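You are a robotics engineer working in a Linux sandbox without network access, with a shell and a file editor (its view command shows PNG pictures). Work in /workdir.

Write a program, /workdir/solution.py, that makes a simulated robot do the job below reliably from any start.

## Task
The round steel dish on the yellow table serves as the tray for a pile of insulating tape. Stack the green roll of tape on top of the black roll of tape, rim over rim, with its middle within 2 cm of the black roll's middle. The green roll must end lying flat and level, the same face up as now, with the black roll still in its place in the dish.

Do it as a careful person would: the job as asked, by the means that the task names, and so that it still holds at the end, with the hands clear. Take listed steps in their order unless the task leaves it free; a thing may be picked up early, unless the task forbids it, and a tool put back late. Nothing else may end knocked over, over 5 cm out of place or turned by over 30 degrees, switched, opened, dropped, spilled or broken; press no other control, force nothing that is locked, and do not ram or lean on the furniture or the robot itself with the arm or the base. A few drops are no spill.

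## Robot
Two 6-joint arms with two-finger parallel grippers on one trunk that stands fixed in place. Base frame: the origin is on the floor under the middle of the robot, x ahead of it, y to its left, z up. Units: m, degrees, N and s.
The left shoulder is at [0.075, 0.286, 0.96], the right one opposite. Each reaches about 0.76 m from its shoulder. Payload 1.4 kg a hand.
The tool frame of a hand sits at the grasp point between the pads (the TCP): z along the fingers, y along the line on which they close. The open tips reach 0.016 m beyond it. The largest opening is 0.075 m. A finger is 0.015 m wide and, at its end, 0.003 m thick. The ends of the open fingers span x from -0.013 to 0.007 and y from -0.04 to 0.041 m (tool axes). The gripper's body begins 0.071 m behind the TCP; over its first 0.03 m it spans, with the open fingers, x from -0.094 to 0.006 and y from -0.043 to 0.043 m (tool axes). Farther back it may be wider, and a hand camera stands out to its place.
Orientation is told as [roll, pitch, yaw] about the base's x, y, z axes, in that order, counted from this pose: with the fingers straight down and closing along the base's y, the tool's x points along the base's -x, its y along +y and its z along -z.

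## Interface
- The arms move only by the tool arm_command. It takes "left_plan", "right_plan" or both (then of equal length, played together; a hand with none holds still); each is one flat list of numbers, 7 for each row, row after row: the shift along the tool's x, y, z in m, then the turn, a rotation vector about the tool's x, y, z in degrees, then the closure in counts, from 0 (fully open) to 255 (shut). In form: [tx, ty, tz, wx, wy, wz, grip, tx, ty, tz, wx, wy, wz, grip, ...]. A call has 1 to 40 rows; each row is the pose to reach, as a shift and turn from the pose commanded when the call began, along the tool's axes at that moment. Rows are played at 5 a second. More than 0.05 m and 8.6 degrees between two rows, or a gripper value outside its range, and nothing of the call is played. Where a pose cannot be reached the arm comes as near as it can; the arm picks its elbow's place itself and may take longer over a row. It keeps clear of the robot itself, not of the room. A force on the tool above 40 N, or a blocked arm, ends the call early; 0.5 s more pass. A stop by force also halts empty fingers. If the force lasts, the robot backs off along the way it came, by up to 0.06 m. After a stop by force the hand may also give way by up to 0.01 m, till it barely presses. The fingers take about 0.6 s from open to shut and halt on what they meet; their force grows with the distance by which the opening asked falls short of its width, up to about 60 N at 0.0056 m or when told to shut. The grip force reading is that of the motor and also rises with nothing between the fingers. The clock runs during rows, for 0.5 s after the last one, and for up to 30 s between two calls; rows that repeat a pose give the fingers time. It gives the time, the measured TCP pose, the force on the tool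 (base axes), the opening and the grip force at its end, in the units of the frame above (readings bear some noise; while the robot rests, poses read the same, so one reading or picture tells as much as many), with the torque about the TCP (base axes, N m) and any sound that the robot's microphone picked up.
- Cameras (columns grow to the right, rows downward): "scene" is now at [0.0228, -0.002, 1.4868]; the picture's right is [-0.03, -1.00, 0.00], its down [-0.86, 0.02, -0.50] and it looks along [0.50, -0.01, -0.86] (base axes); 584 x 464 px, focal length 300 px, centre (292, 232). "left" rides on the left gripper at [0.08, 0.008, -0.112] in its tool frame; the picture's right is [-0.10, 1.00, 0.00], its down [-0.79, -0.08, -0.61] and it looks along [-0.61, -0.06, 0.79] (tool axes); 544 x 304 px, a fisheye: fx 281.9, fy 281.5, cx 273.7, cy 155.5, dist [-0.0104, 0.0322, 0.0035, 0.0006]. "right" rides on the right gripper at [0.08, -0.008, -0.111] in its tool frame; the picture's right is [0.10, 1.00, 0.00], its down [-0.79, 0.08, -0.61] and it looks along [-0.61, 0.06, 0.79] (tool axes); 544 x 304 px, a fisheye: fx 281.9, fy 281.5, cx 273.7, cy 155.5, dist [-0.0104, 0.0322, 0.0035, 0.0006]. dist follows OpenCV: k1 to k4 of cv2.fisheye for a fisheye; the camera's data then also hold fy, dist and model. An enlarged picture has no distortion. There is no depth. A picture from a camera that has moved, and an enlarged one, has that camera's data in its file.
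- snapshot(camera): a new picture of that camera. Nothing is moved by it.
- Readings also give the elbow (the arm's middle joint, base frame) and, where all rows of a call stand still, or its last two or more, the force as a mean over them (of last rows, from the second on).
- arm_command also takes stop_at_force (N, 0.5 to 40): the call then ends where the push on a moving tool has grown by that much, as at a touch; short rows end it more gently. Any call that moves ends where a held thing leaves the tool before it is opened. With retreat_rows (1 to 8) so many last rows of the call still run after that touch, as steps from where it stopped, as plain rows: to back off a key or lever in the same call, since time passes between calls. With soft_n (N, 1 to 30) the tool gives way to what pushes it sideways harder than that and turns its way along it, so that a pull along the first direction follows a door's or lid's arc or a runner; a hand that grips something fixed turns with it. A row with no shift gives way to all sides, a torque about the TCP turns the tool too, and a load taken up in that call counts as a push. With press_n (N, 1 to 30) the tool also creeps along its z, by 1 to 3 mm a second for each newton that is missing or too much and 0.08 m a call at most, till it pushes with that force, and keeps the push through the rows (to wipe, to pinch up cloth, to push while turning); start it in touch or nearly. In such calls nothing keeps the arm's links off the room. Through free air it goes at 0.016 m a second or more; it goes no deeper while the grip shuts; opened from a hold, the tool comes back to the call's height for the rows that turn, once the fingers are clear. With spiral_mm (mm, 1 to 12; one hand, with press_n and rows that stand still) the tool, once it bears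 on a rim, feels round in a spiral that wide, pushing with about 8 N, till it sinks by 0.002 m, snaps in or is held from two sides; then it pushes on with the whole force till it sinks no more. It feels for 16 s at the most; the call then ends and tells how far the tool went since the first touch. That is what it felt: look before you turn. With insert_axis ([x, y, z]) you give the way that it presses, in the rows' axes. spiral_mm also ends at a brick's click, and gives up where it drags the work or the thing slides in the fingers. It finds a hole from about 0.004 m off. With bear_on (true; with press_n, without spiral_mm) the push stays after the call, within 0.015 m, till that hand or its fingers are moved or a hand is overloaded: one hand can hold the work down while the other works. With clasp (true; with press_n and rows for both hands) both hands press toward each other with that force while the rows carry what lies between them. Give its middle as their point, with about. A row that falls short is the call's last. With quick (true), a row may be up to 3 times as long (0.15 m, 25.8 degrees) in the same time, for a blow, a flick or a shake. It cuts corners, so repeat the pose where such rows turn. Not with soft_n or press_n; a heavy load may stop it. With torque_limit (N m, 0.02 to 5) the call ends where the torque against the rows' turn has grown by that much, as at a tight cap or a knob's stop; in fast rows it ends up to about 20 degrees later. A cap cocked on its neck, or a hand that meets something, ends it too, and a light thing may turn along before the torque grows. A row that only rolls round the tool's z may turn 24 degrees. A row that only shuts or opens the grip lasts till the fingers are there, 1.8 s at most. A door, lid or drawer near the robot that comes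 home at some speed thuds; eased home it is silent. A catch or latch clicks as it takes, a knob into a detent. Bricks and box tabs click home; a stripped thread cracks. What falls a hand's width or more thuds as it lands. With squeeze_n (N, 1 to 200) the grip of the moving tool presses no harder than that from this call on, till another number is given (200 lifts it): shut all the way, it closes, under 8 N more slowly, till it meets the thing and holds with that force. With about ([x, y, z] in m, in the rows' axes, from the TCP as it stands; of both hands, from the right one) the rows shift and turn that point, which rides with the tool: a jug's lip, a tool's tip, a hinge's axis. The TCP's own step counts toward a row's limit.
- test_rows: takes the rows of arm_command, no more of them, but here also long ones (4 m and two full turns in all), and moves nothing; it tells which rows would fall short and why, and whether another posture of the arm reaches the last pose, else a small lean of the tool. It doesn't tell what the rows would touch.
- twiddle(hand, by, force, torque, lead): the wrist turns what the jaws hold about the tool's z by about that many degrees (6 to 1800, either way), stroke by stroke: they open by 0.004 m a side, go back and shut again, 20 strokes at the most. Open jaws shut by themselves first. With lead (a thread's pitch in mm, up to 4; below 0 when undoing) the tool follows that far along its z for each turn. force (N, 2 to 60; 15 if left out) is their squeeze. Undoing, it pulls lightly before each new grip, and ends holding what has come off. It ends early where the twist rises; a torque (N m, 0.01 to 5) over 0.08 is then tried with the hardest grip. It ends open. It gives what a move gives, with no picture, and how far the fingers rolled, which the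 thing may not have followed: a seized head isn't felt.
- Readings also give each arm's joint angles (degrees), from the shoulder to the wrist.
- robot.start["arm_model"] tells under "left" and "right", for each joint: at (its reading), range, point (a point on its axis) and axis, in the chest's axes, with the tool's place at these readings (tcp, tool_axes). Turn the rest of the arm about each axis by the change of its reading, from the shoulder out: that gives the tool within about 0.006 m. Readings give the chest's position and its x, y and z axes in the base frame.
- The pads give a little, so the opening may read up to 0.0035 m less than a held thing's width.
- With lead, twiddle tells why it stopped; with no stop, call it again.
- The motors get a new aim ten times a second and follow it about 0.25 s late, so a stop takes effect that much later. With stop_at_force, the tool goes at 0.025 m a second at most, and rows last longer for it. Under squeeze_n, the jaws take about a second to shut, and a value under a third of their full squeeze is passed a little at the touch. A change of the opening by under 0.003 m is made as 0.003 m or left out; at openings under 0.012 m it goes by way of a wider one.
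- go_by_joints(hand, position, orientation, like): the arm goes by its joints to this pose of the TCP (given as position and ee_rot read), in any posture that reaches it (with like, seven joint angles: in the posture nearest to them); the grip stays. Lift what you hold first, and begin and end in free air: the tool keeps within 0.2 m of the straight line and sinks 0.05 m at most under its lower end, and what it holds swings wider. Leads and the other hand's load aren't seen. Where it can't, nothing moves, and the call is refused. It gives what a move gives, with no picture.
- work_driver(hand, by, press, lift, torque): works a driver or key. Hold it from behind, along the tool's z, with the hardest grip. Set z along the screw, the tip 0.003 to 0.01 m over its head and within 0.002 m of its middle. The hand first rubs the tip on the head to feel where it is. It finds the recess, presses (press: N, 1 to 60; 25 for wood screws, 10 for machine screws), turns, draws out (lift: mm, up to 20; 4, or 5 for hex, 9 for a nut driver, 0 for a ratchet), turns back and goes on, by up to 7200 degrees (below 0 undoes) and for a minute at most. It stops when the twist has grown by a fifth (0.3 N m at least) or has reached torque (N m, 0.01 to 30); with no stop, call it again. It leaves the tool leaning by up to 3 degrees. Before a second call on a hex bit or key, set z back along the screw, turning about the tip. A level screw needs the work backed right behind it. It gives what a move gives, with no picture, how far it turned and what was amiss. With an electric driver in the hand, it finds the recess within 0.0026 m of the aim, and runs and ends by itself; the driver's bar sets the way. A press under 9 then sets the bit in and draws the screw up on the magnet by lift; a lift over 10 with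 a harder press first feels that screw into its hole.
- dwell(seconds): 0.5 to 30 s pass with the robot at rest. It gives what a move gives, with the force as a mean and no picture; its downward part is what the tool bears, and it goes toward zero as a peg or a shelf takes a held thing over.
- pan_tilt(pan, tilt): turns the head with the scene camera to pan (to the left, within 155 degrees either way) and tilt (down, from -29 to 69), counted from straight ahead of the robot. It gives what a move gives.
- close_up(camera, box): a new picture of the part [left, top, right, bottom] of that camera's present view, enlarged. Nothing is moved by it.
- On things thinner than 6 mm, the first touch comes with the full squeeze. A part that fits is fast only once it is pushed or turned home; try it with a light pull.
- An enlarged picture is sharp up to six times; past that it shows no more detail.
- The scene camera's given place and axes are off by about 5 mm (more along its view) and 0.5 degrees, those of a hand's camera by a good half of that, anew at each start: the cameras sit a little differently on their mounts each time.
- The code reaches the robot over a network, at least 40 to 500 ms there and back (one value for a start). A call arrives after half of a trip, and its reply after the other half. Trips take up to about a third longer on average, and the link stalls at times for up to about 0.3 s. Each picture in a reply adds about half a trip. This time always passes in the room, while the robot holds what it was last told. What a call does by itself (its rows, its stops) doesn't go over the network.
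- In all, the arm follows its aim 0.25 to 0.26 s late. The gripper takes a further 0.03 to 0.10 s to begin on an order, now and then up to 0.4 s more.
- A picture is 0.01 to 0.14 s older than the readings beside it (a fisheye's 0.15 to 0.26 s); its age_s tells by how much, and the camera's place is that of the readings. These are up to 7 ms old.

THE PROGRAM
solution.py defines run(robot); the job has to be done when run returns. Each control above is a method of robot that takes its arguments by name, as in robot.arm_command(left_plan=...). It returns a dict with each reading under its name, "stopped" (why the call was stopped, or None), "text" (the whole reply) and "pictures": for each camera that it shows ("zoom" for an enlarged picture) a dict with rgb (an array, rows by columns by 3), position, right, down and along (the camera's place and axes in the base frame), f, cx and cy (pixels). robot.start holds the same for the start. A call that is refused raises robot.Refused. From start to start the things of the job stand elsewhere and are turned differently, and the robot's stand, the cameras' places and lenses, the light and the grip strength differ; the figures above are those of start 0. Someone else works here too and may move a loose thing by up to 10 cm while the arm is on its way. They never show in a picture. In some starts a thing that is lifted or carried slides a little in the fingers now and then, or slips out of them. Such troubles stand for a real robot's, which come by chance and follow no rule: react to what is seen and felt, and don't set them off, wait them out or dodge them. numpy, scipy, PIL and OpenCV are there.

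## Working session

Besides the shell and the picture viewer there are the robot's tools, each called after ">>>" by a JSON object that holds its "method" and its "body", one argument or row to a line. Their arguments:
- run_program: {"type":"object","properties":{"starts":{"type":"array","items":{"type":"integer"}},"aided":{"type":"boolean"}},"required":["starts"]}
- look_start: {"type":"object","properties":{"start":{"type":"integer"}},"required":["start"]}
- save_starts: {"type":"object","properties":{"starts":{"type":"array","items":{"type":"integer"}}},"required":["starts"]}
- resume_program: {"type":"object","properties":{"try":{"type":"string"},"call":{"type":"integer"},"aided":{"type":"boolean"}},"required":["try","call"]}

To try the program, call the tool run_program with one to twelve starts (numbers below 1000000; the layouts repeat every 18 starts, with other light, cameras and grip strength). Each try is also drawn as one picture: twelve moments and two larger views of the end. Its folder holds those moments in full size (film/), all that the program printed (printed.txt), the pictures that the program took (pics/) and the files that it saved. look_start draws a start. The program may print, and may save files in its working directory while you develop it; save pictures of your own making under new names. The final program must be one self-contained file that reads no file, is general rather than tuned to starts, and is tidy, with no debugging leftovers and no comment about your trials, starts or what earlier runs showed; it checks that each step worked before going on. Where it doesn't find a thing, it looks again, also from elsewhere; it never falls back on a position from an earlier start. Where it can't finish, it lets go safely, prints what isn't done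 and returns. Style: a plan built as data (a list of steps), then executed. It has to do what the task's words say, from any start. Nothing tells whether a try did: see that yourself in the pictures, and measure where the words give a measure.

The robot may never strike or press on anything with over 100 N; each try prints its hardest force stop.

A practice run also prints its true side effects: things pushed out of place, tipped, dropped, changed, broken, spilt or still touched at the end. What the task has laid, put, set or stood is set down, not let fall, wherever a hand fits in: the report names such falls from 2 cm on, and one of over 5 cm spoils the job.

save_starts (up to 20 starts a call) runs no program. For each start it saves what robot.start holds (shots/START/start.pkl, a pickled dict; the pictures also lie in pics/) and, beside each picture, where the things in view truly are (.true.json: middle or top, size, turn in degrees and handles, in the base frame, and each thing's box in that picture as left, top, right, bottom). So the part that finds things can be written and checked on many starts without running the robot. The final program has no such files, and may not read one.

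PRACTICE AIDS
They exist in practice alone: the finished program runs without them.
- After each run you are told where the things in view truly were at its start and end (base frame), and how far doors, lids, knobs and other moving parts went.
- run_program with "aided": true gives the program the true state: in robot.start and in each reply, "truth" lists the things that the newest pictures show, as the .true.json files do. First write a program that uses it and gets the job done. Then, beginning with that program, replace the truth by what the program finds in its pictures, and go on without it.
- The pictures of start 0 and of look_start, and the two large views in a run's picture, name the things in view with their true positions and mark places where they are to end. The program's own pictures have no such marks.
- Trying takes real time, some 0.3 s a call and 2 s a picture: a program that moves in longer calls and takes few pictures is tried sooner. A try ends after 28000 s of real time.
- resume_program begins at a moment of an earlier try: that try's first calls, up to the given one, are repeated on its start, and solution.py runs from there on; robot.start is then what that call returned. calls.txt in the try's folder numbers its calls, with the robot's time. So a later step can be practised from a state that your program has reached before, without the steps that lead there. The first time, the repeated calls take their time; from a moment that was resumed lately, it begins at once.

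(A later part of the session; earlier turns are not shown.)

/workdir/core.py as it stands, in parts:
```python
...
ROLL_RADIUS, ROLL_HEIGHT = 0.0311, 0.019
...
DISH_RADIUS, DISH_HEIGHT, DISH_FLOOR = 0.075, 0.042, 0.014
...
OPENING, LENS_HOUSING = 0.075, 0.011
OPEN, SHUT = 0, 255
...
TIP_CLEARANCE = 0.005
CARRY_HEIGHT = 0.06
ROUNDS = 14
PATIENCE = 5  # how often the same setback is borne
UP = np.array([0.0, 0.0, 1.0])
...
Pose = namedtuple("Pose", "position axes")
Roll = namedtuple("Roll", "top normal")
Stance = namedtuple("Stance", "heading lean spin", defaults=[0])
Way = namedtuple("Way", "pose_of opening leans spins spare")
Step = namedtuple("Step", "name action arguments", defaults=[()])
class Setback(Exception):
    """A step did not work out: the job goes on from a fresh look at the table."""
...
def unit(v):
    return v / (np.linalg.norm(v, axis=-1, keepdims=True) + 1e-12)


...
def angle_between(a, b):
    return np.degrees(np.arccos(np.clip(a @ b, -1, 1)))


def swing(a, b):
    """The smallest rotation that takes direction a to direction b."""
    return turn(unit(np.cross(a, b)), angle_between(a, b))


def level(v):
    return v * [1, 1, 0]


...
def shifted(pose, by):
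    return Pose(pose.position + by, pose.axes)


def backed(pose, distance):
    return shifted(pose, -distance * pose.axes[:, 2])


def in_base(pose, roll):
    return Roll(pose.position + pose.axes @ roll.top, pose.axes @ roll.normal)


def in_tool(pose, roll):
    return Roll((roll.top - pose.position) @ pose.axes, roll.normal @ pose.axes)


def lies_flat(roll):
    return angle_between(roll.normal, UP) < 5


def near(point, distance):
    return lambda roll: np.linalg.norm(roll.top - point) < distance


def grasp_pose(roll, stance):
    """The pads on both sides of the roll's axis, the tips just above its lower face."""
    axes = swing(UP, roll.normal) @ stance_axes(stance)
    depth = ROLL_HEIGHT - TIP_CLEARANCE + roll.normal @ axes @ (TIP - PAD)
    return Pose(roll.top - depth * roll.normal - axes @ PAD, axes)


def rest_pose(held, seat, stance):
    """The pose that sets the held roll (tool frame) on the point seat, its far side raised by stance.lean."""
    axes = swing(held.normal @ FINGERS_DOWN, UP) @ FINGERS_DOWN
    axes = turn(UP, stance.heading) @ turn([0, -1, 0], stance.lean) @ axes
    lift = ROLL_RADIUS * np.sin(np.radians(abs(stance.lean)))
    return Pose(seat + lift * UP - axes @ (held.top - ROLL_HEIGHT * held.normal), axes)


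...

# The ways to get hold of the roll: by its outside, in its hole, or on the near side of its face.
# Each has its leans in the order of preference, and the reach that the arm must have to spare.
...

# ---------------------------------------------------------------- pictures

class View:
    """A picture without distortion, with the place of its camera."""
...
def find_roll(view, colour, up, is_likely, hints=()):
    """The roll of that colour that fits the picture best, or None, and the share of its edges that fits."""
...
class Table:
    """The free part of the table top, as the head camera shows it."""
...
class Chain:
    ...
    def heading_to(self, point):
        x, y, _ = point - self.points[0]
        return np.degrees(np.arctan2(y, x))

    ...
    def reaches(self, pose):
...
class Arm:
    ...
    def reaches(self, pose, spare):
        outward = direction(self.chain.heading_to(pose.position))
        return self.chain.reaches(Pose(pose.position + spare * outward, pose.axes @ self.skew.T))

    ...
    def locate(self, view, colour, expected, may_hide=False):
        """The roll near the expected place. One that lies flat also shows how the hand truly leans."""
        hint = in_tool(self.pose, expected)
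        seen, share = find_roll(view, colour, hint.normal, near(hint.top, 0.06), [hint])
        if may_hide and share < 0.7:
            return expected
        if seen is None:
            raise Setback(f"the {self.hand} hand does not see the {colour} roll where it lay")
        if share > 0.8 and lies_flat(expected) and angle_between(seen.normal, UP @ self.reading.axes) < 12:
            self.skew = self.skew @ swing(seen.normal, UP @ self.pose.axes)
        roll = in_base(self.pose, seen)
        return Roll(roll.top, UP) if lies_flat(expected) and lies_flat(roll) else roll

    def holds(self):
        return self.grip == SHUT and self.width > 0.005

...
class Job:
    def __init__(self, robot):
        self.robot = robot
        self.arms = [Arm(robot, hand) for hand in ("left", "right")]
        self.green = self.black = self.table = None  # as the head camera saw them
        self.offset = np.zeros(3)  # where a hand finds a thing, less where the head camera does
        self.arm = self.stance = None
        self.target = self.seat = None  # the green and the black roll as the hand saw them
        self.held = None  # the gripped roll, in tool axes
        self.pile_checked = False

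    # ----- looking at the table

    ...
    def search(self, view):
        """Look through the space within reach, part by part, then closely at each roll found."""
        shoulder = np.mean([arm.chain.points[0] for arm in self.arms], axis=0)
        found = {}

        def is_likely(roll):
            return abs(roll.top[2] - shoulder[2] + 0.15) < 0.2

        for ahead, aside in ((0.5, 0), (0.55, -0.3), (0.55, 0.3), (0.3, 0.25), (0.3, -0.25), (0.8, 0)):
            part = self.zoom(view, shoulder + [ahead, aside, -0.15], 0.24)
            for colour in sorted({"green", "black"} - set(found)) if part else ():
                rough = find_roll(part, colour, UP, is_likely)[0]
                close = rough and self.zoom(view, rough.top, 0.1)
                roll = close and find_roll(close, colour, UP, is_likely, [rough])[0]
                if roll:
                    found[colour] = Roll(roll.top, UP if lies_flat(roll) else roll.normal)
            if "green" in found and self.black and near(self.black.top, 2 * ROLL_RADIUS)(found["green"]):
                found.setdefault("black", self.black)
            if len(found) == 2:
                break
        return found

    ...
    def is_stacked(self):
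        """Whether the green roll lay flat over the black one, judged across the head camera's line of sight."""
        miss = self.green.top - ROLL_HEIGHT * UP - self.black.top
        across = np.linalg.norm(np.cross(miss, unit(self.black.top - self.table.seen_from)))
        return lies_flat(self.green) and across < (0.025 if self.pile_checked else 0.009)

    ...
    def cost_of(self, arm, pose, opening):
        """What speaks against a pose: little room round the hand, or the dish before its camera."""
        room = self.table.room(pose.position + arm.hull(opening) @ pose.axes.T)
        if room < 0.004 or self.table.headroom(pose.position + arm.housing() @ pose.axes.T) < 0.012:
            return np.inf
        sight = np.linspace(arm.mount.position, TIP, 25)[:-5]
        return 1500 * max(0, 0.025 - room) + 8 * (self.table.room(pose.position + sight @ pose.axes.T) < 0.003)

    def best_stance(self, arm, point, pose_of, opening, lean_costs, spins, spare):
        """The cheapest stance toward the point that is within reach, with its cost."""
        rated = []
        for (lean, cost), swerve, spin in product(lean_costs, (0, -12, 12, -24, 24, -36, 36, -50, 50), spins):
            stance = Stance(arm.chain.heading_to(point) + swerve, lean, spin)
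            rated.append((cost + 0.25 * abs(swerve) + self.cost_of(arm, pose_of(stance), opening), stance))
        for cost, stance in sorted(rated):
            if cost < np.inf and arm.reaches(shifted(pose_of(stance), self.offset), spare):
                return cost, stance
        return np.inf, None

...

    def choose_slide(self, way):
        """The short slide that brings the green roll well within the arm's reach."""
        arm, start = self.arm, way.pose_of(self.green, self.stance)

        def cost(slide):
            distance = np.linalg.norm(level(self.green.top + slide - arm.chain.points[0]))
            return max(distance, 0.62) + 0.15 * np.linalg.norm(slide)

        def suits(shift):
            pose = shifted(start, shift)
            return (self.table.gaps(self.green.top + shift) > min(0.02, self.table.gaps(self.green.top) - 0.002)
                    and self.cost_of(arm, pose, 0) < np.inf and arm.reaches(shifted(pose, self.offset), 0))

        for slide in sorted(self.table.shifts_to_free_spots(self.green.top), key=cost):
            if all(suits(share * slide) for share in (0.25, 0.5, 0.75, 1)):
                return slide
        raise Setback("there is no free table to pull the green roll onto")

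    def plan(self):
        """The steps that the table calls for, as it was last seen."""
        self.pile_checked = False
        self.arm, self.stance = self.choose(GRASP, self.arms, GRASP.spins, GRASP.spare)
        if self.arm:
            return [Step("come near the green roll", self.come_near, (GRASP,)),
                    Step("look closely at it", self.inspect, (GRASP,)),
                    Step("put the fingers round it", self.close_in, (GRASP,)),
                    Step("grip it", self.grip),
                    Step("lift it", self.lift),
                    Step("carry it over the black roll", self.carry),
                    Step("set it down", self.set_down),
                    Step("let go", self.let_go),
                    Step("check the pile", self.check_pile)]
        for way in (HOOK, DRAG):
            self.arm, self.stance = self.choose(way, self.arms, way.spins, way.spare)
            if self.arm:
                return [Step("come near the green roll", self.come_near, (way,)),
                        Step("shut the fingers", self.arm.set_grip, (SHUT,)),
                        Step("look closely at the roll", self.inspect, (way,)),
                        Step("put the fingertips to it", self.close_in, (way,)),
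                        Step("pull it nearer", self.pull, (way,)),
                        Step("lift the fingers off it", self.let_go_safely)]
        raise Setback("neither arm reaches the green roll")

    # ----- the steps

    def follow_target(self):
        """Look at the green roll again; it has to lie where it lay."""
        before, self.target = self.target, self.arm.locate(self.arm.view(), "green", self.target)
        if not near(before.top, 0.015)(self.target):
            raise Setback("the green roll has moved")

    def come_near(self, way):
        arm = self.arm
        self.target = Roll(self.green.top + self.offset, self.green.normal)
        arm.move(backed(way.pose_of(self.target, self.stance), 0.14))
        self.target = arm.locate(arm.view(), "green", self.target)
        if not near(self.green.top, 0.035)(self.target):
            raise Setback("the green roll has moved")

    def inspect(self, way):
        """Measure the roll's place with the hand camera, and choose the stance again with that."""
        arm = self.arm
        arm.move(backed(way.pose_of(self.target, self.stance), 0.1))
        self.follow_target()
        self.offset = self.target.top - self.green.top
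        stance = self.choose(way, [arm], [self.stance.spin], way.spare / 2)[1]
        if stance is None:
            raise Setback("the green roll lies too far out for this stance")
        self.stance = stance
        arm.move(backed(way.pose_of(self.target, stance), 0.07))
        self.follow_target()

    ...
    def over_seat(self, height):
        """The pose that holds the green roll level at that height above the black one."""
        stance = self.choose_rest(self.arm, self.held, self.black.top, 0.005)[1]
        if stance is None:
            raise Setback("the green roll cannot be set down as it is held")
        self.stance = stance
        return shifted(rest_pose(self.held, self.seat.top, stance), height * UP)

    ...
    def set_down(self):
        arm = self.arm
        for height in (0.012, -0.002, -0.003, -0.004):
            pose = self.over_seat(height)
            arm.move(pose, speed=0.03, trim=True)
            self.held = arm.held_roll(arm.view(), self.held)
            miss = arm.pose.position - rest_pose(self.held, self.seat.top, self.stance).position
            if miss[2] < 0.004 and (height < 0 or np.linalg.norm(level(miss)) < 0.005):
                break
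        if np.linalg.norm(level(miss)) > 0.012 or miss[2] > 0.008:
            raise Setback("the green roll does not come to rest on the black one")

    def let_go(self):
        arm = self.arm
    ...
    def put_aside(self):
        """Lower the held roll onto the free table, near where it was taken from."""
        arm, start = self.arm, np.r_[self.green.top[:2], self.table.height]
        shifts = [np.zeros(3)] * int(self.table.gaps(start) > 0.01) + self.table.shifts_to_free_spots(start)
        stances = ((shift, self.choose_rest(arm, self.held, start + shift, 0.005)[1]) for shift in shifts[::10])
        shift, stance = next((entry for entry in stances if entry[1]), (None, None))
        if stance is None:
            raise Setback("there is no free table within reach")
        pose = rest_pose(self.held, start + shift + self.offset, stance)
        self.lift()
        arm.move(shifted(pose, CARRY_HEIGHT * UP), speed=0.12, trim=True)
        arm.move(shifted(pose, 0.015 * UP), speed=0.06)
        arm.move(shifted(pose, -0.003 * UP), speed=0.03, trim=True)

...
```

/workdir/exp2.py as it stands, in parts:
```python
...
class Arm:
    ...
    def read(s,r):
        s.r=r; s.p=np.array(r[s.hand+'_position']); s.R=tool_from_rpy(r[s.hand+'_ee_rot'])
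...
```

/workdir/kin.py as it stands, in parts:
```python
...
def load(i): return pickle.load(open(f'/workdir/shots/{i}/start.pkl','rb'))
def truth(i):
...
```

View /workdir/runs/016_start22/film.png

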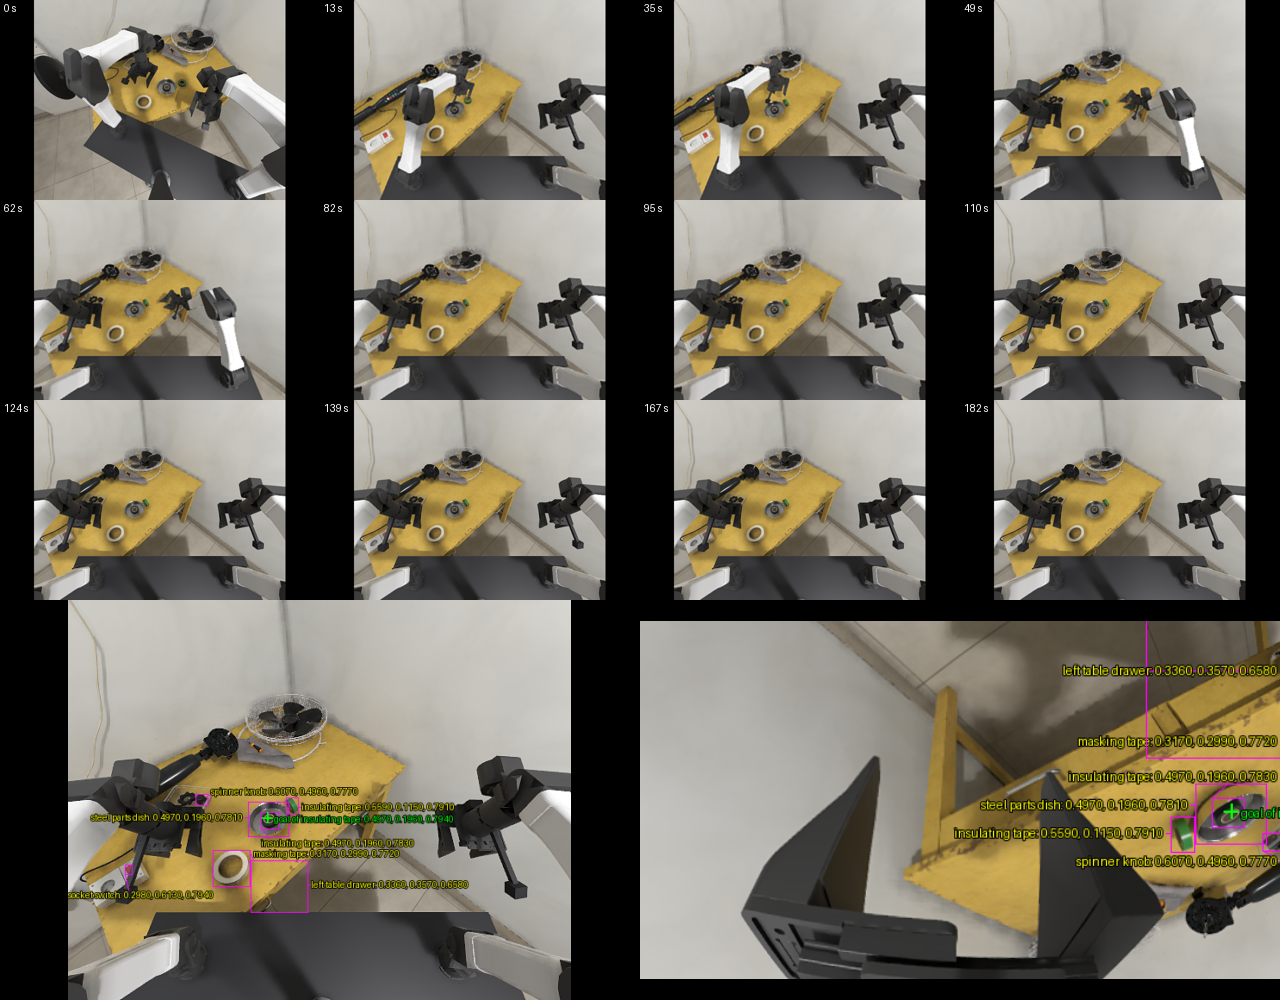

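```bash
cd /workdir && grep -l "left the tool\|not between the fingers" runs/*/log.txt; for f in $(grep -l "left the tool\|not between the fingers" runs/*/log.txt); do echo "== $f"; grep -B9 -m1 "SETBACK.*\(left the tool\|not between the fingers\)" $f | cut -c1-190; done; echo; grep -c "STEP.*lift it" runs/*/log.txt | awk -F: '{s+=$2; if($2>0)n++} END {print s,n}'
python3 - <<'E'
import re,glob,numpy as np
# changes of the held pose within one carry
for f in sorted(glob.glob('runs/*/log.txt')):
    seq=[]
    for l in open(f):
        if 'grip it' in l or 'STEP' in l and 'come near' in l:
            if len(seq)>1:
                a=np.array(seq); d=a.max(0)-a.min(0)
                if d[:3].max()>1.5 or d[3]>3.5: print(f,d.round(1), a[:,3])
            seq=[]
        m=re.search(r'held \[(.*?)\] lean/roll \[(.*?)\]',l)
        if m: seq.append([float(v) for v in (m.group(1)+' '+m.group(2)).split()])
    if len(seq)>1:
        a=np.array(seq); d=a.max(0)-a.min(0)
        if d[:3].max()>1.5 or d[3]>3.5: print(f,d.round(1), a[:,3])
E
```

```text
runs/005_start4/log.txt
runs/006_start13/log.txt
runs/007_start7/log.txt
runs/009_start21/log.txt
runs/012_start24/log.txt
runs/015_start21/log.txt
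runs/016_start6/log.txt
== runs/005_start4/log.txt
  #12 17.6 move l to [563.5 125.7 836.8] err [-3.3  2.4  1.6] [ 0.   0.5 -0. ] F [-4.8, 2.5, 0.1] w 0.075 elb 80.5
  #13 locate green [601.3 102.4 776.8] skew [ 0.  -0.7 -0. ] share 0.69 [0.6, 0.104, 0.769] tilt 0 | [0.497, 0.196, 0.783] tilt 0
STEP #13 put the fingers round it [-32.3  34.    0. ]
  #14 20.3 move l to [580.5 115.6 808.4] err [ 1.2 -0.2  1.3] [-0.1  0.3 -0.1] F [-5.7, 3.9, 1.4] w 0.075 elb 73.4
  #15 locate green [601.5 102.9 777. ] skew [ 0.  -0.6 -0. ] share 0.8 [0.6, 0.104, 0.769] tilt 0 | [0.497, 0.196, 0.783] tilt 0
  #16 23.5 move l to [597.2 105.6 779.6] err [ 1.1 -0.9  1.2] [-0.2  0.2 -0.1] F [-6.7, 2.5, 1.0] w 0.075 elb 66.7
STEP #16 grip it [-32.3  34.    0. ]
  #17 locate green [601.9 103.2 777.2] skew [ 0.1 -0.7 -0.1] share 0.58 [0.6, 0.104, 0.769] tilt 0 | [0.497, 0.196, 0.783] tilt 0
  #18 grip 255 0.0611 29.8 [0.6, 0.104, 0.77] tilt 0 | [0.497, 0.196, 0.783] tilt 0
   SETBACK held_roll the green roll is not between the fingers [0.6, 0.104, 0.77] tilt 0 | [0.497, 0.196, 0.783] tilt 0
== runs/006_start13/log.txt
  #26 locate green [539.5 -60.7 786.4] skew [ 0.   3.1 -0. ] share 0.94 [0.54, -0.053, 0.769] tilt 0 | [0.497, 0.144, 0.783] tilt 0
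STEP #26 put the fingers round it [-37.8  34.    0. ]
  #27 30.5 move l to [520.1 -45.7 818. ] err [-0.1  0.7 -0.7] [0.1 0.4 0.2] F [-6.1, 4.2, 1.0] w 0.0751 elb 71.0
  #28 locate green [539.4 -60.1 786.5] skew [ 0.  3. -0.] share 1.0 [0.54, -0.053, 0.769] tilt 0 | [0.497, 0.144, 0.783] tilt 0
  #29 32.9 move l to [535.4 -57.  789.1] err [ 3.7 -0.5  2.3] [-0.5 -0.3  0.2] F [-5.3, 3.4, 0.6] w 0.0751 elb 63.2
STEP #29 grip it [-37.8  34.    0. ]
  #30 locate green [539.4 -59.4 786.9] skew [ 0.  3. -0.] share 0.94 [0.54, -0.053, 0.769] tilt 0 | [0.497, 0.144, 0.783] tilt 0
  #31 grip 255 0.0592 28.6 [0.54, -0.052, 0.77] tilt 0 | [0.497, 0.144, 0.783] tilt 0
STEP #31 lift it [-37.8  34.    0. ]
   SETBACK move the left arm stopped: stopped in row 6 (left hand): the held thing left the tool; the commanded pose is now the measured one [0.529, -0.044, 0.769] tilt 0 | [0.497, 0.144, 0.
== runs/007_start7/log.txt
  #33 held [-11.3   0.5  10.6] lean/roll [52.1 -0.5] base [607.   80.6 834.4] share 0.6 [0.602, 0.078, 0.833] tilt 6 | [0.621, 0.072, 0.783] tilt 0
  #33 locate black [625.   74.  785.9] skew [ 1.8 -1.6 -1.9] share 1.0 [0.602, 0.078, 0.833] tilt 6 | [0.621, 0.072, 0.783] tilt 0
  #34 44.4 move l to [609.8  72.9 832.5] err [-13.9   5.5   0.5] [-3.3 -3.1 -0. ] F [-2.5, 1.5, 0.9] w 0.0593 elb 88.5
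  #35 held [-14.4  -1.2  15.7] lean/roll [51.2  0.2] base [617.2  78.1 836.5] share 0.65 [0.606, 0.077, 0.835] tilt 6 | [0.621, 0.072, 0.783] tilt 0
  #35 locate black [625.1  74.  786. ] skew [ 1.8 -1.6 -1.9] share 1.0 [0.606, 0.077, 0.835] tilt 6 | [0.621, 0.072, 0.783] tilt 0
STEP #35 set it down [2.8 0.  0. ]
  #36 47.0 move l to [603.9  74.1 811.6] err [-9.1  3.9  3.5] [-3.4 -3.8 -0.2] F [-1.5, 1.4, 0.4] w 0.0593 elb 88.8
  #37 held [-14.6  -0.3  15.6] lean/roll [51.  -0.5] base [616.4  78.9 818.7] share 0.56 [0.606, 0.078, 0.817] tilt 6 | [0.621, 0.072, 0.783] tilt 0
  #38 49.2 move l to [603.8  73.3 801.5] err [-7.6  4.   0.3] [-3.2 -4.1 -0. ] F [-0.7, 0.3, 1.7] w 0.0593 elb 89.0
   SETBACK held_roll the green roll is not between the fingers [0.607, 0.076, 0.804] tilt 6 | [0.621, 0.072, 0.783] tilt 0
== runs/009_start21/log.txt
  #34 locate green [ 674.  -171.1  779.8] skew [-0.2  0.7 -0.5] share 0.95 [0.673, -0.175, 0.769] tilt 0 | [0.621, 0.001, 0.783] tilt 0
STEP #34 put the fingers round it [23.5 36.   0. ]
  #35 54.3 move r to [ 649.2 -181.9  812.2] err [2.9 0.5 1.8] [ 0.3 -0.5  0.4] F [-7.4, -1.4, 1.3] w 0.0742 elb 55.9
  #36 locate green [ 673.3 -171.   780.2] skew [-0.2  0.6 -0.4] share 0.97 [0.673, -0.175, 0.769] tilt 0 | [0.621, 0.001, 0.783] tilt 0
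  #37 56.7 move r to [ 668.4 -173.1  782.6] err [2.6 0.3 1.1] [ 0.2 -0.7  0.3] F [-8.8, -2.6, -0.3] w 0.0742 elb 45.3
STEP #37 grip it [23.5 36.   0. ]
  #38 locate green [ 672.9 -170.8  780.6] skew [-0.2  0.6 -0.5] share 0.94 [0.673, -0.175, 0.769] tilt 0 | [0.621, 0.001, 0.783] tilt 0
  #39 grip 255 0.0608 30.3 [0.673, -0.175, 0.77] tilt 0 | [0.621, 0.001, 0.783] tilt 0
STEP #39 lift it [23.5 36.   0. ]
   SETBACK move the right arm stopped: stopped in row 8 (right hand): the held thing left the tool; the commanded pose is now the measured one [0.669, -0.178, 0.769] tilt 0 | [0.621, 0.001, 
== runs/012_start24/log.txt
STEP #29 grip it [-36.4  34.    0. ]
  #30 locate green [465.8 -15.  787.7] skew [ 0.4  3.4 -0.2] share 0.94 [0.466, -0.003, 0.769] tilt 0 | [0.443, 0.179, 0.783] tilt 0
  #31 grip 255 0.0605 51.2 [0.467, -0.004, 0.77] tilt 0 | [0.443, 0.179, 0.783] tilt 0
STEP #31 lift it [-36.4  34.    0. ]
  #32 51.0 move l to [453.1  -6.4 853.2] err [-0.8  1.2 -8.9] [ 0.5  0.6 -0.1] F [2.4, -1.5, -1.9] w 0.0605 elb 98.1
  #33 held [-1.7 -0.1  4.3] lean/roll [34.  -0.2] base [455.4  -7.2 841.1] share 0.9 [0.456, 0.004, 0.822] tilt 1 | [0.443, 0.179, 0.783] tilt 0
  #34 53.3 move l to [449.2  -2.5 852.8] err [-2.7  1.6 -2.8] [0.8 1.1 0. ] F [1.0, -0.6, -2.1] w 0.0605 elb 97.8
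  #35 held [-1.7 -0.2  4.3] lean/roll [34.  -0.1] base [449.9  -2.8 846.6] share 0.93 [0.45, 0.008, 0.828] tilt 2 | [0.443, 0.179, 0.783] tilt 0
STEP #35 carry it over the black roll [-36.4  34.    0. ]
   SETBACK move the left arm stopped: stopped in row 5 (left hand): the held thing left the tool; the commanded pose is now the measured one [0.427, 0.037, 0.769] tilt 0 | [0.443, 0.179, 0.7
== runs/015_start21/log.txt
  #55 locate green [ 695.9 -180.1  778.9] skew [0.1 0.6 0. ] share 0.94 [0.696, -0.183, 0.769] tilt 0 | [0.621, 0.001, 0.783] tilt 0
STEP #55 put the fingers round it [22.3 38.   0. ]
  #56 125.6 move r to [ 669.7 -190.8  810.4] err [2.  0.3 1.5] [ 0.6 -0.4 -0.1] F [-8.4, -1.5, 0.7] w 0.075 elb 49.5
  #57 locate green [ 695.2 -179.1  779.4] skew [0.2 0.6 0. ] share 0.96 [0.696, -0.183, 0.769] tilt 0 | [0.621, 0.001, 0.783] tilt 0
  #58 128.0 move r to [ 690.  -181.2  781.7] err [ 2.  -0.2  1.7] [ 0.6 -0.4  0. ] F [-13.9, -2.5, 1.6] w 0.075 elb 32.3
STEP #58 grip it [22.3 38.   0. ]
  #59 locate green [ 694.8 -178.7  779.8] skew [ 0.2  0.5 -0. ] share 0.97 [0.696, -0.183, 0.769] tilt 0 | [0.621, 0.001, 0.783] tilt 0
  #60 grip 255 0.0608 51.0 [0.697, -0.183, 0.77] tilt 0 | [0.621, 0.001, 0.783] tilt 0
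STEP #60 lift it [22.3 38.   0. ]
   SETBACK move the right arm stopped: stopped in row 8 (right hand): the held thing left the tool; the commanded pose is now the measured one [0.684, -0.186, 0.769] tilt 0 | [0.621, 0.001, 
== runs/016_start6/log.txt
  #14 15.3 move r to [364.1  14.6 811.1] err [-0.1 -0.5  1.6] [-0.2 -0.3 -0.3] F [-3.8, -3.1, 1.3] w 0.0751 elb 113.9
  #15 locate green [382.   33.5 778. ] skew [ 0.9 -0.9 -0.6] share 0.93 [0.381, 0.033, 0.769] tilt 0 | [0.443, 0.179, 0.783] tilt 0
  #16 17.9 move r to [378.5  29.9 780.6] err [3.2 1.1 0.5] [-0.2 -0.3 -0.3] F [-3.2, -1.9, 2.0] w 0.0751 elb 108.5
STEP #16 grip it [46.1 34.   0. ]
  #17 locate green [381.4  33.8 778.3] skew [ 1.  -0.8 -0.6] share 0.91 [0.381, 0.033, 0.769] tilt 0 | [0.443, 0.179, 0.783] tilt 0
  #18 grip 255 0.0608 51.1 [0.382, 0.034, 0.77] tilt 0 | [0.443, 0.179, 0.783] tilt 0
STEP #18 lift it [46.1 34.   0. ]
  #19 21.9 move r to [374.3  24.1 841.9] err [-3.6 -4.2 -9.5] [-0.9  0.9  0. ] F [-0.5, 0.1, -3.3] w 0.0608 elb 107.9
  #20 held [0.3 0.2 3.6] lean/roll [33.9 -0.2] base [370.7  21.4 829.5] share 0.93 [0.37, 0.021, 0.82] tilt 1 | [0.443, 0.179, 0.783] tilt 0
   SETBACK move the right arm stopped: stopped in row 3 (right hand): the held thing left the tool; the commanded pose is now the measured one [0.368, 0.018, 0.769] tilt 0 | [0.443, 0.179, 0

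43 31
runs/006_start10/log.txt [ 5.3  0.6 16.3  5.3  0.9] [51.1 45.9 45.8 45.8]
runs/007_start7/log.txt [3.3 1.7 5.1 1.1 0.7] [51.8 51.4 51.6 52.1 51.2 51. ]
runs/009_start7/log.txt [0.9 0.2 4.1 5.6 1.8] [46.8 46.8 46.8 46.8 46.7 46.7 52.3]
```

```bash
cd /workdir && ls runs/016_start6/pics | tr '\n' ' ' | cut -c1-900; cat montage.py; cat dev.py
```

```text
000_left.json 000_left.png 000_right.json 000_right.png 000_scene.json 000_scene.png 005_scene.json 005_scene.png 006_zoom.json 006_zoom.png 007_zoom.json 007_zoom.png 008_zoom.json 008_zoom.png 010_zoom.json 010_zoom.png 013_zoom.json 013_zoom.png 015_zoom.json 015_zoom.png 017_zoom.json 017_zoom.png 020_zoom.json 020_zoom.png 023_zoom.json 023_zoom.png 034_scene.json 034_scene.png 035_zoom.json 035_zoom.png 036_zoom.json 036_zoom.png 037_zoom.json 037_zoom.png 039_zoom.json 039_zoom.png 042_zoom.json 042_zoom.png 044_zoom.json 044_zoom.png 046_zoom.json 046_zoom.png 049_zoom.json 049_zoom.png 052_zoom.json 052_zoom.png 055_zoom.json 055_zoom.png 068_scene.json 068_scene.png 069_zoom.json 069_zoom.png 070_zoom.json 070_zoom.png 071_zoom.json 071_zoom.png 074_zoom.json 074_zoom.png 079_scene.json 079_scene.png 080_zoom.json 080_zoom.png 081_zoom.json 081_zoom.png 082_zoom.json 082_zoom.p
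import sys,cv2,numpy as np
def montage(files,out,cols=3,w=560):
    ims=[]
    for f in files:
        im=cv2.imread(f) if isinstance(f,str) else f
        s=w/im.shape[1]
        im=cv2.resize(im,(w,int(im.shape[0]*s)),interpolation=cv2.INTER_AREA if s<1 else cv2.INTER_CUBIC)
        if isinstance(f,str): cv2.putText(im,f.split('/')[-1][:-4]+' '+f.split('/')[-3][-12:],(4,14),0,0.45,(0,0,255),1)
        ims.append(im)
    rows=[]
    for i in range(0,len(ims),cols):
        r=ims[i:i+cols]; h=max(x.shape[0] for x in r)
        r=[np.pad(x,((0,h-x.shape[0]),(0,0),(0,0))) for x in r]
        while len(r)<cols: r.append(np.zeros_like(r[0]))
        rows.append(np.hstack(r))
    cv2.imwrite(out,np.vstack(rows))
if __name__=='__main__':
    montage(sys.argv[4:],sys.argv[1],int(sys.argv[2]),int(sys.argv[3]))
import json,cv2,numpy as np,pickle
import core
from core import *
np.set_printoptions(precision=1, suppress=True, linewidth=200)
def pic(path):
    d=json.load(open(path[:-4]+'.json')); d['rgb']=cv2.imread(path)[...,::-1].copy(); return d
def draw(view,rolls,scale=1):
    im=np.ascontiguousarray(np.clip(view.rgb[...,::-1]*1.4,0,255).astype(np.uint8))
    im=cv2.resize(im,None,fx=scale,fy=scale,interpolation=cv2.INTER_CUBIC)
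    for roll,c in zip(rolls,[(0,0,255),(255,0,0),(255,0,255),(0,255,255)]):
        if roll is None: continue
        for r,d in ((CORE_OUTER,0),(CORE_INNER,0),(ROLL_RADIUS,0),(ROLL_RADIUS,ROLL_HEIGHT)):
            for p in view.project(roll.top+r*spokes(roll.normal)-d*roll.normal):
                cv2.circle(im,tuple(int(v) for v in (p+0.5)*scale),1,c,-1)
    return im
```

```bash
cd /workdir && cp core.py core_v3.py && python3 - <<'E'
s=open('core.py').read()
def rep(a,b):
    global s
    assert s.count(a)==1,(a,s.count(a))
    s=s.replace(a,b)
def between(a,b,new):
    global s
    i=s.index(a); j=s.index(b,i); s=s[:i]+new+s[j:]
rep('''Way = namedtuple("Way", "pose_of opening leans spins spare")''','''Way = namedtuple("Way", "pose_of opening leans swerves spins lean_cost spare approach")''')
rep('''CARRY_HEIGHT = 0.06
''','''APPROACH = 0.14
CARRY_HEIGHT = 0.06
SWERVES = (0, -12, 12, -24, 24, -36, 36, -50, 50)
''')
rep('''def lies_flat(roll):
    return angle_between(roll.normal, UP) < 5
''','''def lies_flat(roll, within=5):
    return angle_between(roll.normal, UP) < within
''')
rep('''    """The pose that sets the held roll (tool frame) on the point seat, its far side raised by stance.lean."""''',
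    '''    """The pose that sets the held roll (tool frame) on top of the seat, its far side raised by stance.lean."""''')
rep('''    return Pose(seat + lift * UP - axes''','''    return Pose(seat.top + lift * UP - axes''')
between('# The ways to get hold of the roll','# ---------------------------------------------------------------- pictures','''def off_lean(best):
    return lambda stance, pose: abs(angle_between(pose.axes[:, 2], -UP) - best)


# The ways to get hold of the roll: by its outside, in its hole, or on the near side of its face.
# Each lists the stances that it allows, and how much reach the arm must have to spare.
GRASP = Way(grasp_pose, OPENING, range(10, 49, 2), SWERVES, (0,), off_lean(34), 0.012, APPROACH)
GRASP_TILTED = GRASP._replace(leans=range(-10, 45, 6), swerves=range(-110, 111, 10), lean_cost=off_lean(0))
HOOK = Way(partial(fingertip_pose, 0.005, 0.005), 0, range(38, 67, 4), SWERVES, (-90, 90), off_lean(38), 0.006, APPROACH)
DRAG = HOOK._replace(pose_of=partial(fingertip_pose, 0.02, 0.003), leans=(58, 62, 66), spare=0)


def way_to_rest(held, spare):
    return Way(partial(rest_pose, held), OPENING, (0, 2, 4, 6), SWERVES, (0,),
               lambda stance, pose: 2.5 * stance.lean, spare, 0.05)


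''')
between('''        """The roll near the expected place. One''','    def holds(self)','''        """The roll near the expected place. Its known tilt also shows how the hand truly leans."""
        hint = in_tool(self.pose, expected)
        seen, share = find_roll(view, colour, hint.normal, near(hint.top, 0.06), [hint])
        if may_hide and share < 0.7:
            return expected
        if seen is None:
            raise Setback(f"the {self.hand} hand does not see the {colour} roll where it lay")
        if share > 0.8 and angle_between(seen.normal, expected.normal @ self.reading.axes) < 12:
            self.skew = self.skew @ swing(seen.normal, hint.normal)
        roll = in_base(self.pose, seen)
        return Roll(roll.top, expected.normal) if angle_between(roll.normal, expected.normal) < 5 else roll

''')
rep('''        self.pile_checked = False

    # ----- looking''','''        self.laid = self.pile_checked = False

    # ----- looking''')
rep('''            if "green" in found and self.black and near(self.black.top, 2 * ROLL_RADIUS)(found["green"]):
                found.setdefault("black", self.black)
''','''            if "green" in found and self.black and near(self.black.top, DISH_RADIUS)(found["green"]):
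                found["black"] = self.black  # the green roll hides it now
''')
rep('''        """Whether the green roll lay flat over the black one, judged across the head camera's line of sight."""''',
    '''        """Whether the green roll was laid on the black one, and the head camera saw it flat and in line with it."""''')
rep('''        return lies_flat(self.green) and across''','''        return self.laid and lies_flat(self.green) and across''')
between('    def best_stance(','    def choose_slide(','''    def stances(self, way, roll, arms):
        """The stances toward the roll that are within reach, as (cost, arm, stance), the cheapest first."""
        rated = []
        for arm, lean, swerve, spin in product(arms, way.leans, way.swerves, way.spins):
            stance = Stance(arm.chain.heading_to(roll.top) + swerve, lean, spin)
            pose = way.pose_of(roll, stance)
            cost = way.lean_cost(stance, pose) + 0.25 * abs(swerve) + self.cost_of(arm, pose, way.opening)
            rated.append((cost, arm, stance, shifted(pose, self.offset)))
        for cost, arm, stance, pose in sorted(rated, key=lambda entry: entry[0]):
            if cost < np.inf and arm.reaches(pose, way.spare) and arm.reaches(backed(pose, way.approach), 0):
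                yield cost, arm, stance

    def choose_rest(self, arm, held, seat, spare=0.005):
        """The cheapest stance that sets the held roll on the seat, after its cost."""
        cost, _, stance = next(self.stances(way_to_rest(held, spare), seat, [arm]), (np.inf, None, None))
        return cost, stance

    def choose(self, way, arms):
        """The best arm and stance to get hold of the green roll; a plain grasp must also reach the black roll."""
        least, best = np.inf, (None, None)
        for cost, arm, stance in self.stances(way, self.green, arms):
            if cost >= least:
                break
            if way.leans == GRASP.leans:
                held = in_tool(way.pose_of(self.green, stance), self.green)
                cost += self.choose_rest(arm, held, self.black, way.spare)[0]
            if cost < least:
                least, best = cost, (arm, stance)
        return best

''')
between('    def plan(self):','    # ----- the steps','''    def plan(self):
        """The steps that the table calls for, as it was last seen."""
        self.laid = self.pile_checked = False
        for way in (GRASP, HOOK, DRAG) if lies_flat(self.green, 15) else (GRASP_TILTED,):
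            self.arm, self.stance = self.choose(way, self.arms)
            if self.arm:
                break
        else:
            raise Setback("neither arm can get at the green roll")
        if way.opening == 0:
            return [Step("come near the green roll", self.come_near, (way,)),
                    Step("shut the fingers", self.arm.set_grip, (SHUT,)),
                    Step("look closely at the roll", self.inspect, (way,)),
                    Step("put the fingertips to it", self.close_in, (way,)),
                    Step("pull it nearer", self.pull, (way,)),
                    Step("lift the fingers off it", self.let_go_safely)]
        take = [Step("come near the green roll", self.come_near, (way,)),
                Step("look closely at it", self.inspect, (way,)),
                Step("put the fingers round it", self.close_in, (way,)),
                Step("grip it", self.grip),
                Step("lift it", self.lift)]
        if way is GRASP_TILTED:
            return take + [Step("lay it flat on the table", self.put_aside),
                           Step("let go", self.let_go)]
        return take + [Step("carry it over the black roll", self.carry),
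                       Step("set it down", self.set_down),
                       Step("let go", self.let_go),
                       Step("check the pile", self.check_pile)]

''')
rep('self.stance), 0.14))','self.stance), APPROACH))')
rep('''self.choose(way, [arm], [self.stance.spin], way.spare / 2)[1]''','''self.choose(way._replace(spins=[self.stance.spin], spare=way.spare / 2), [arm])[1]''')
rep('''self.choose_rest(self.arm, self.held, self.black.top, 0.005)[1]''','''self.choose_rest(self.arm, self.held, self.black)[1]''')
rep('''rest_pose(self.held, self.seat.top, stance), height''','''rest_pose(self.held, self.seat, stance), height''')
rep('''rest_pose(self.held, self.seat.top, self.stance)''','''rest_pose(self.held, self.seat, self.stance)''')
rep('''            raise Setback("the green roll does not come to rest on the black one")
''','''            raise Setback("the green roll does not come to rest on the black one")
        self.laid = True
''')
rep('''self.choose_rest(arm, self.held, start + shift, 0.005)[1]''','''self.choose_rest(arm, self.held, Roll(start + shift, UP))[1]''')
rep('''rest_pose(self.held, start + shift + self.offset, stance)''','''rest_pose(self.held, Roll(start + shift + self.offset, UP), stance)''')
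open('core.py','w').write(s)
E
cat > t7.py <<'E'
import core, core_v3, kin, time, numpy as np, sys
class R: pass
rng=np.random.default_rng(1)
def job(m,i,g,n=None):
    r=R(); r.start=kin.load(i); T=kin.truth(i); j=m.Job(r); UP=m.UP
    n=UP if n is None else n
    j.green=m.Roll(g+0.0095*n,n); j.black=m.Roll(T['black']+0.0095*UP,UP)
    v=m.View(r.start['pictures']['scene']); v.rgb[:]=[200,160,50]
    j.table=m.Table(v,j.green,j.black); return j
def plan(j):
    t=time.time()
    try: p=j.plan(); return (len(p),j.arm.hand,j.stance.lean,j.stance.spin,round(j.stance.heading-j.arm.chain.heading_to(j.green.top))),round(time.time()-t,1)
    except Exception as e: return str(e),round(time.time()-t,1)
if __name__=='__main__':
  for i in range(18):
    T=kin.truth(i)
    for k in range(4):
        a=rng.uniform(0,6.28); g=T['green']+(k>0)*rng.uniform(.05,.1)*np.array([np.cos(a),np.sin(a),0])
        d=np.linalg.norm((g-T['black'])[:2])
        if d<0.107: continue
        o,n=plan(job(core_v3,i,g)),plan(job(core,i,g))
        if o[0]!=n[0] or n[1]>2 or len(n[0])!=5: print(i,k,round(d,3),o,n)
E
python3 t7.py
```

```text
3 0 0.297 ((6, 'right', 38, 90, -12), 2.2) ((6, 'right', 38, 90, -12), 2.1)
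3 2 0.259 ((6, 'right', 58, 90, -12), 3.1) ((6, 'right', 58, 90, -12), 2.9)
4 1 0.157 ((9, 'left', 34, 0, 0), 1.7) ((9, 'left', 34, 0, 0), 6.1)
5 2 0.26 ((6, 'left', 46, 90, -12), 2.6) ((6, 'left', 46, 90, -12), 2.4)
7 0 0.191 ((9, 'left', 44, 0, 0), 3.5) ((9, 'left', 44, 0, 0), 17.8)
7 1 0.238 ((9, 'right', 48, 0, 0), 3.1) ((9, 'right', 48, 0, 0), 14.9)
7 2 0.146 ((9, 'right', 48, 0, 0), 3.4) ((9, 'right', 48, 0, 0), 16.3)
7 3 0.272 ((9, 'left', 46, 0, 0), 3.9) ((9, 'left', 46, 0, 0), 24.6)
10 0 0.2 ((9, 'left', 48, 0, 0), 4.3) ((9, 'left', 48, 0, 0), 25.4)
10 1 0.258 ((9, 'right', 48, 0, 0), 4.6) ((9, 'right', 48, 0, 0), 27.1)
10 2 0.243 ((9, 'right', 48, 0, 0), 4.4) ((9, 'right', 48, 0, 0), 23.9)
10 3 0.248 ((9, 'right', 48, 0, 0), 4.1) ((9, 'right', 48, 0, 0), 22.8)
11 0 0.33 ((9, 'left', 40, 0, 0), 3.0) ((9, 'left', 40, 0, 0), 12.2)
11 1 0.377 ((9, 'right', 44, 0, 0), 3.7) ((9, 'right', 44, 0, 0), 17.1)
11 2 0.29 ((9, 'left', 34, 0, 0), 1.4) ((9, 'left', 34, 0, 0), 4.2)
11 3 0.261 ((9, 'left', 34, 0, 0), 1.5) ((9, 'left', 34, 0, 0), 4.1)
13 2 0.263 ((9, 'right', 48, 0, 0), 2.2) ((9, 'right', 48, 0, 0), 2.3)
14 1 0.23 ((9, 'right', 44, 0, 0), 2.0) ((9, 'right', 44, 0, 0), 2.4)
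14 3 0.23 ((9, 'right', 44, 0, 0), 2.3) ((9, 'right', 44, 0, 0), 6.1)
15 0 0.305 ((9, 'right', 46, 0, 0), 1.9) ((9, 'right', 46, 0, 0), 2.2)
15 1 0.365 ((9, 'right', 46, 0, 0), 1.9) ((9, 'right', 46, 0, 0), 2.5)
15 2 0.264 ((9, 'right', 46, 0, 0), 2.7) ((9, 'right', 46, 0, 0), 7.9)
15 3 0.295 ((6, 'right', 46, 90, -12), 2.9) ((6, 'right', 46, 90, -12), 2.7)
17 0 0.179 ((6, 'right', 42, 90, 0), 2.7) ((6, 'right', 42, 90, 0), 2.3)
17 2 0.227 ((6, 'left', 58, 90, -12), 4.2) ((6, 'left', 58, 90, -12), 4.1)
17 3 0.17 ((6, 'right', 54, 90, 0), 2.9) ((6, 'right', 54, 90, 0), 2.4)
```

```bash
cd /workdir && cat > t8.py <<'E'
from t7 import *
m=core
for i in range(0,18):
    T=kin.truth(i); u=m.unit(m.level(T['green']-T['black'])); out=[]
    for name,d,z,tilt in (('A',0.025,0.802,0),('B',0.035,0.798,31),('C',0.047,0.808,-11),('D',0.054,0.803,-48),('E',0.095,0.788,45)):
        g=np.r_[(T['black']+d*u)[:2],z]; n=np.cos(np.radians(tilt))*m.UP+np.sin(np.radians(tilt))*u
        j=job(m,i,g,n); p=plan(j)
        if len(p[0])==5:
            pose=m.grasp_pose(j.green,j.stance)
            out.append(f"{name} {p[0][0]}{p[0][1][0]} rel{p[0][2]} sw{p[0][4]} abs{m.angle_between(pose.axes[:,2],-m.UP):.0f} c{j.cost_of(j.arm,pose,0.075):.0f}")
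        else: out.append(name+' none')
    print(i,' | '.join(out))
E
python3 t8.py
```

```text
0 A 9l rel34 sw-36 abs34 c20 | B 7l rel44 sw-40 abs13 c29 | C 9r rel36 sw0 abs33 c20 | D 7l rel8 sw10 abs53 c12 | E 7r rel44 sw-80 abs18 c18
1 A 9r rel34 sw36 abs34 c20 | B 7l rel32 sw-40 abs4 c28 | C 9r rel36 sw-12 abs34 c20 | D 7r rel44 sw20 abs28 c21 | E 7r rel44 sw-110 abs4 c3
2 A 9l rel34 sw-24 abs34 c17 | B 7l rel32 sw-30 abs2 c27 | C 9r rel36 sw0 abs35 c19 | D 7r rel44 sw40 abs26 c23 | E 7l rel44 sw-20 abs2 c1
3 A 9l rel42 sw0 abs42 c30 | B none | C 9r rel38 sw0 abs40 c19 | D 7l rel14 sw20 abs57 c10 | E 7r rel44 sw0 abs55 c20
4 A 9l rel34 sw-24 abs34 c17 | B 7l rel38 sw-20 abs8 c29 | C 9l rel24 sw0 abs34 c30 | D 7l rel-10 sw0 abs39 c30 | E none
5 A 9l rel34 sw-12 abs34 c18 | B 7l rel44 sw-10 abs14 c30 | C 9l rel24 sw12 abs34 c29 | D 7l rel-10 sw10 abs39 c30 | E none
6 A 9r rel34 sw0 abs34 c18 | B 7l rel32 sw-90 abs1 c25 | C 9l rel32 sw0 abs34 c19 | D 7l rel44 sw70 abs16 c28 | E 7l rel44 sw-80 abs1 c0
7 A 9r rel48 sw12 abs48 c23 | B none | C 9l rel32 sw0 abs36 c20 | D 7l rel38 sw60 abs30 c23 | E 7r rel-4 sw50 abs41 c5
8 A 9l rel34 sw-12 abs34 c17 | B 7l rel38 sw-10 abs8 c29 | C 9r rel32 sw0 abs34 c19 | D 7r rel32 sw60 abs26 c22 | E 7r rel44 sw-50 abs21 c22
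9 A 9l rel34 sw-36 abs34 c17 | B 7l rel32 sw-30 abs4 c28 | C 9r rel36 sw0 abs35 c20 | D 7l rel-4 sw20 abs46 c19 | E 7r rel44 sw-70 abs21 c22
10 A 9r rel48 sw12 abs48 c24 | B none | C 9l rel32 sw12 abs34 c19 | D 7l rel32 sw50 abs37 c18 | E 7r rel26 sw-110 abs21 c15
11 A 9l rel34 sw-50 abs34 c19 | B 7l rel32 sw-50 abs4 c28 | C 9l rel28 sw12 abs34 c21 | D 7l rel2 sw0 abs49 c16 | E 7l rel44 sw-30 abs14 c15
12 A 9l rel34 sw-24 abs34 c20 | B 7l rel38 sw-30 abs7 c27 | C 9r rel34 sw0 abs34 c19 | D 7l rel-10 sw0 abs40 c26 | E 7r rel44 sw-60 abs23 c24
13 A 9l rel34 sw-36 abs34 c17 | B 7l rel44 sw-30 abs13 c28 | C 9r rel36 sw0 abs36 c19 | D 7l rel-10 sw0 abs40 c26 | E 7r rel44 sw-50 abs28 c31
14 A 9l rel34 sw-24 abs34 c20 | B none | C 9l rel24 sw0 abs34 c29 | D 7l rel-10 sw0 abs40 c26 | E none
15 A 9l rel34 sw-36 abs34 c19 | B none | C 9l rel26 sw0 abs35 c27 | D 7l rel2 sw10 abs49 c18 | E 7r rel44 sw-30 abs44 c24
16 A 9r rel34 sw36 abs34 c18 | B 7l rel38 sw-50 abs7 c27 | C 9r rel36 sw-12 abs33 c21 | D 7r rel44 sw10 abs33 c27 | E 7r rel44 sw-110 abs6 c5
17 A 9l rel34 sw0 abs34 c18 | B none | C 9r rel34 sw12 abs38 c20 | D 7r rel32 sw60 abs38 c17 | E none
```

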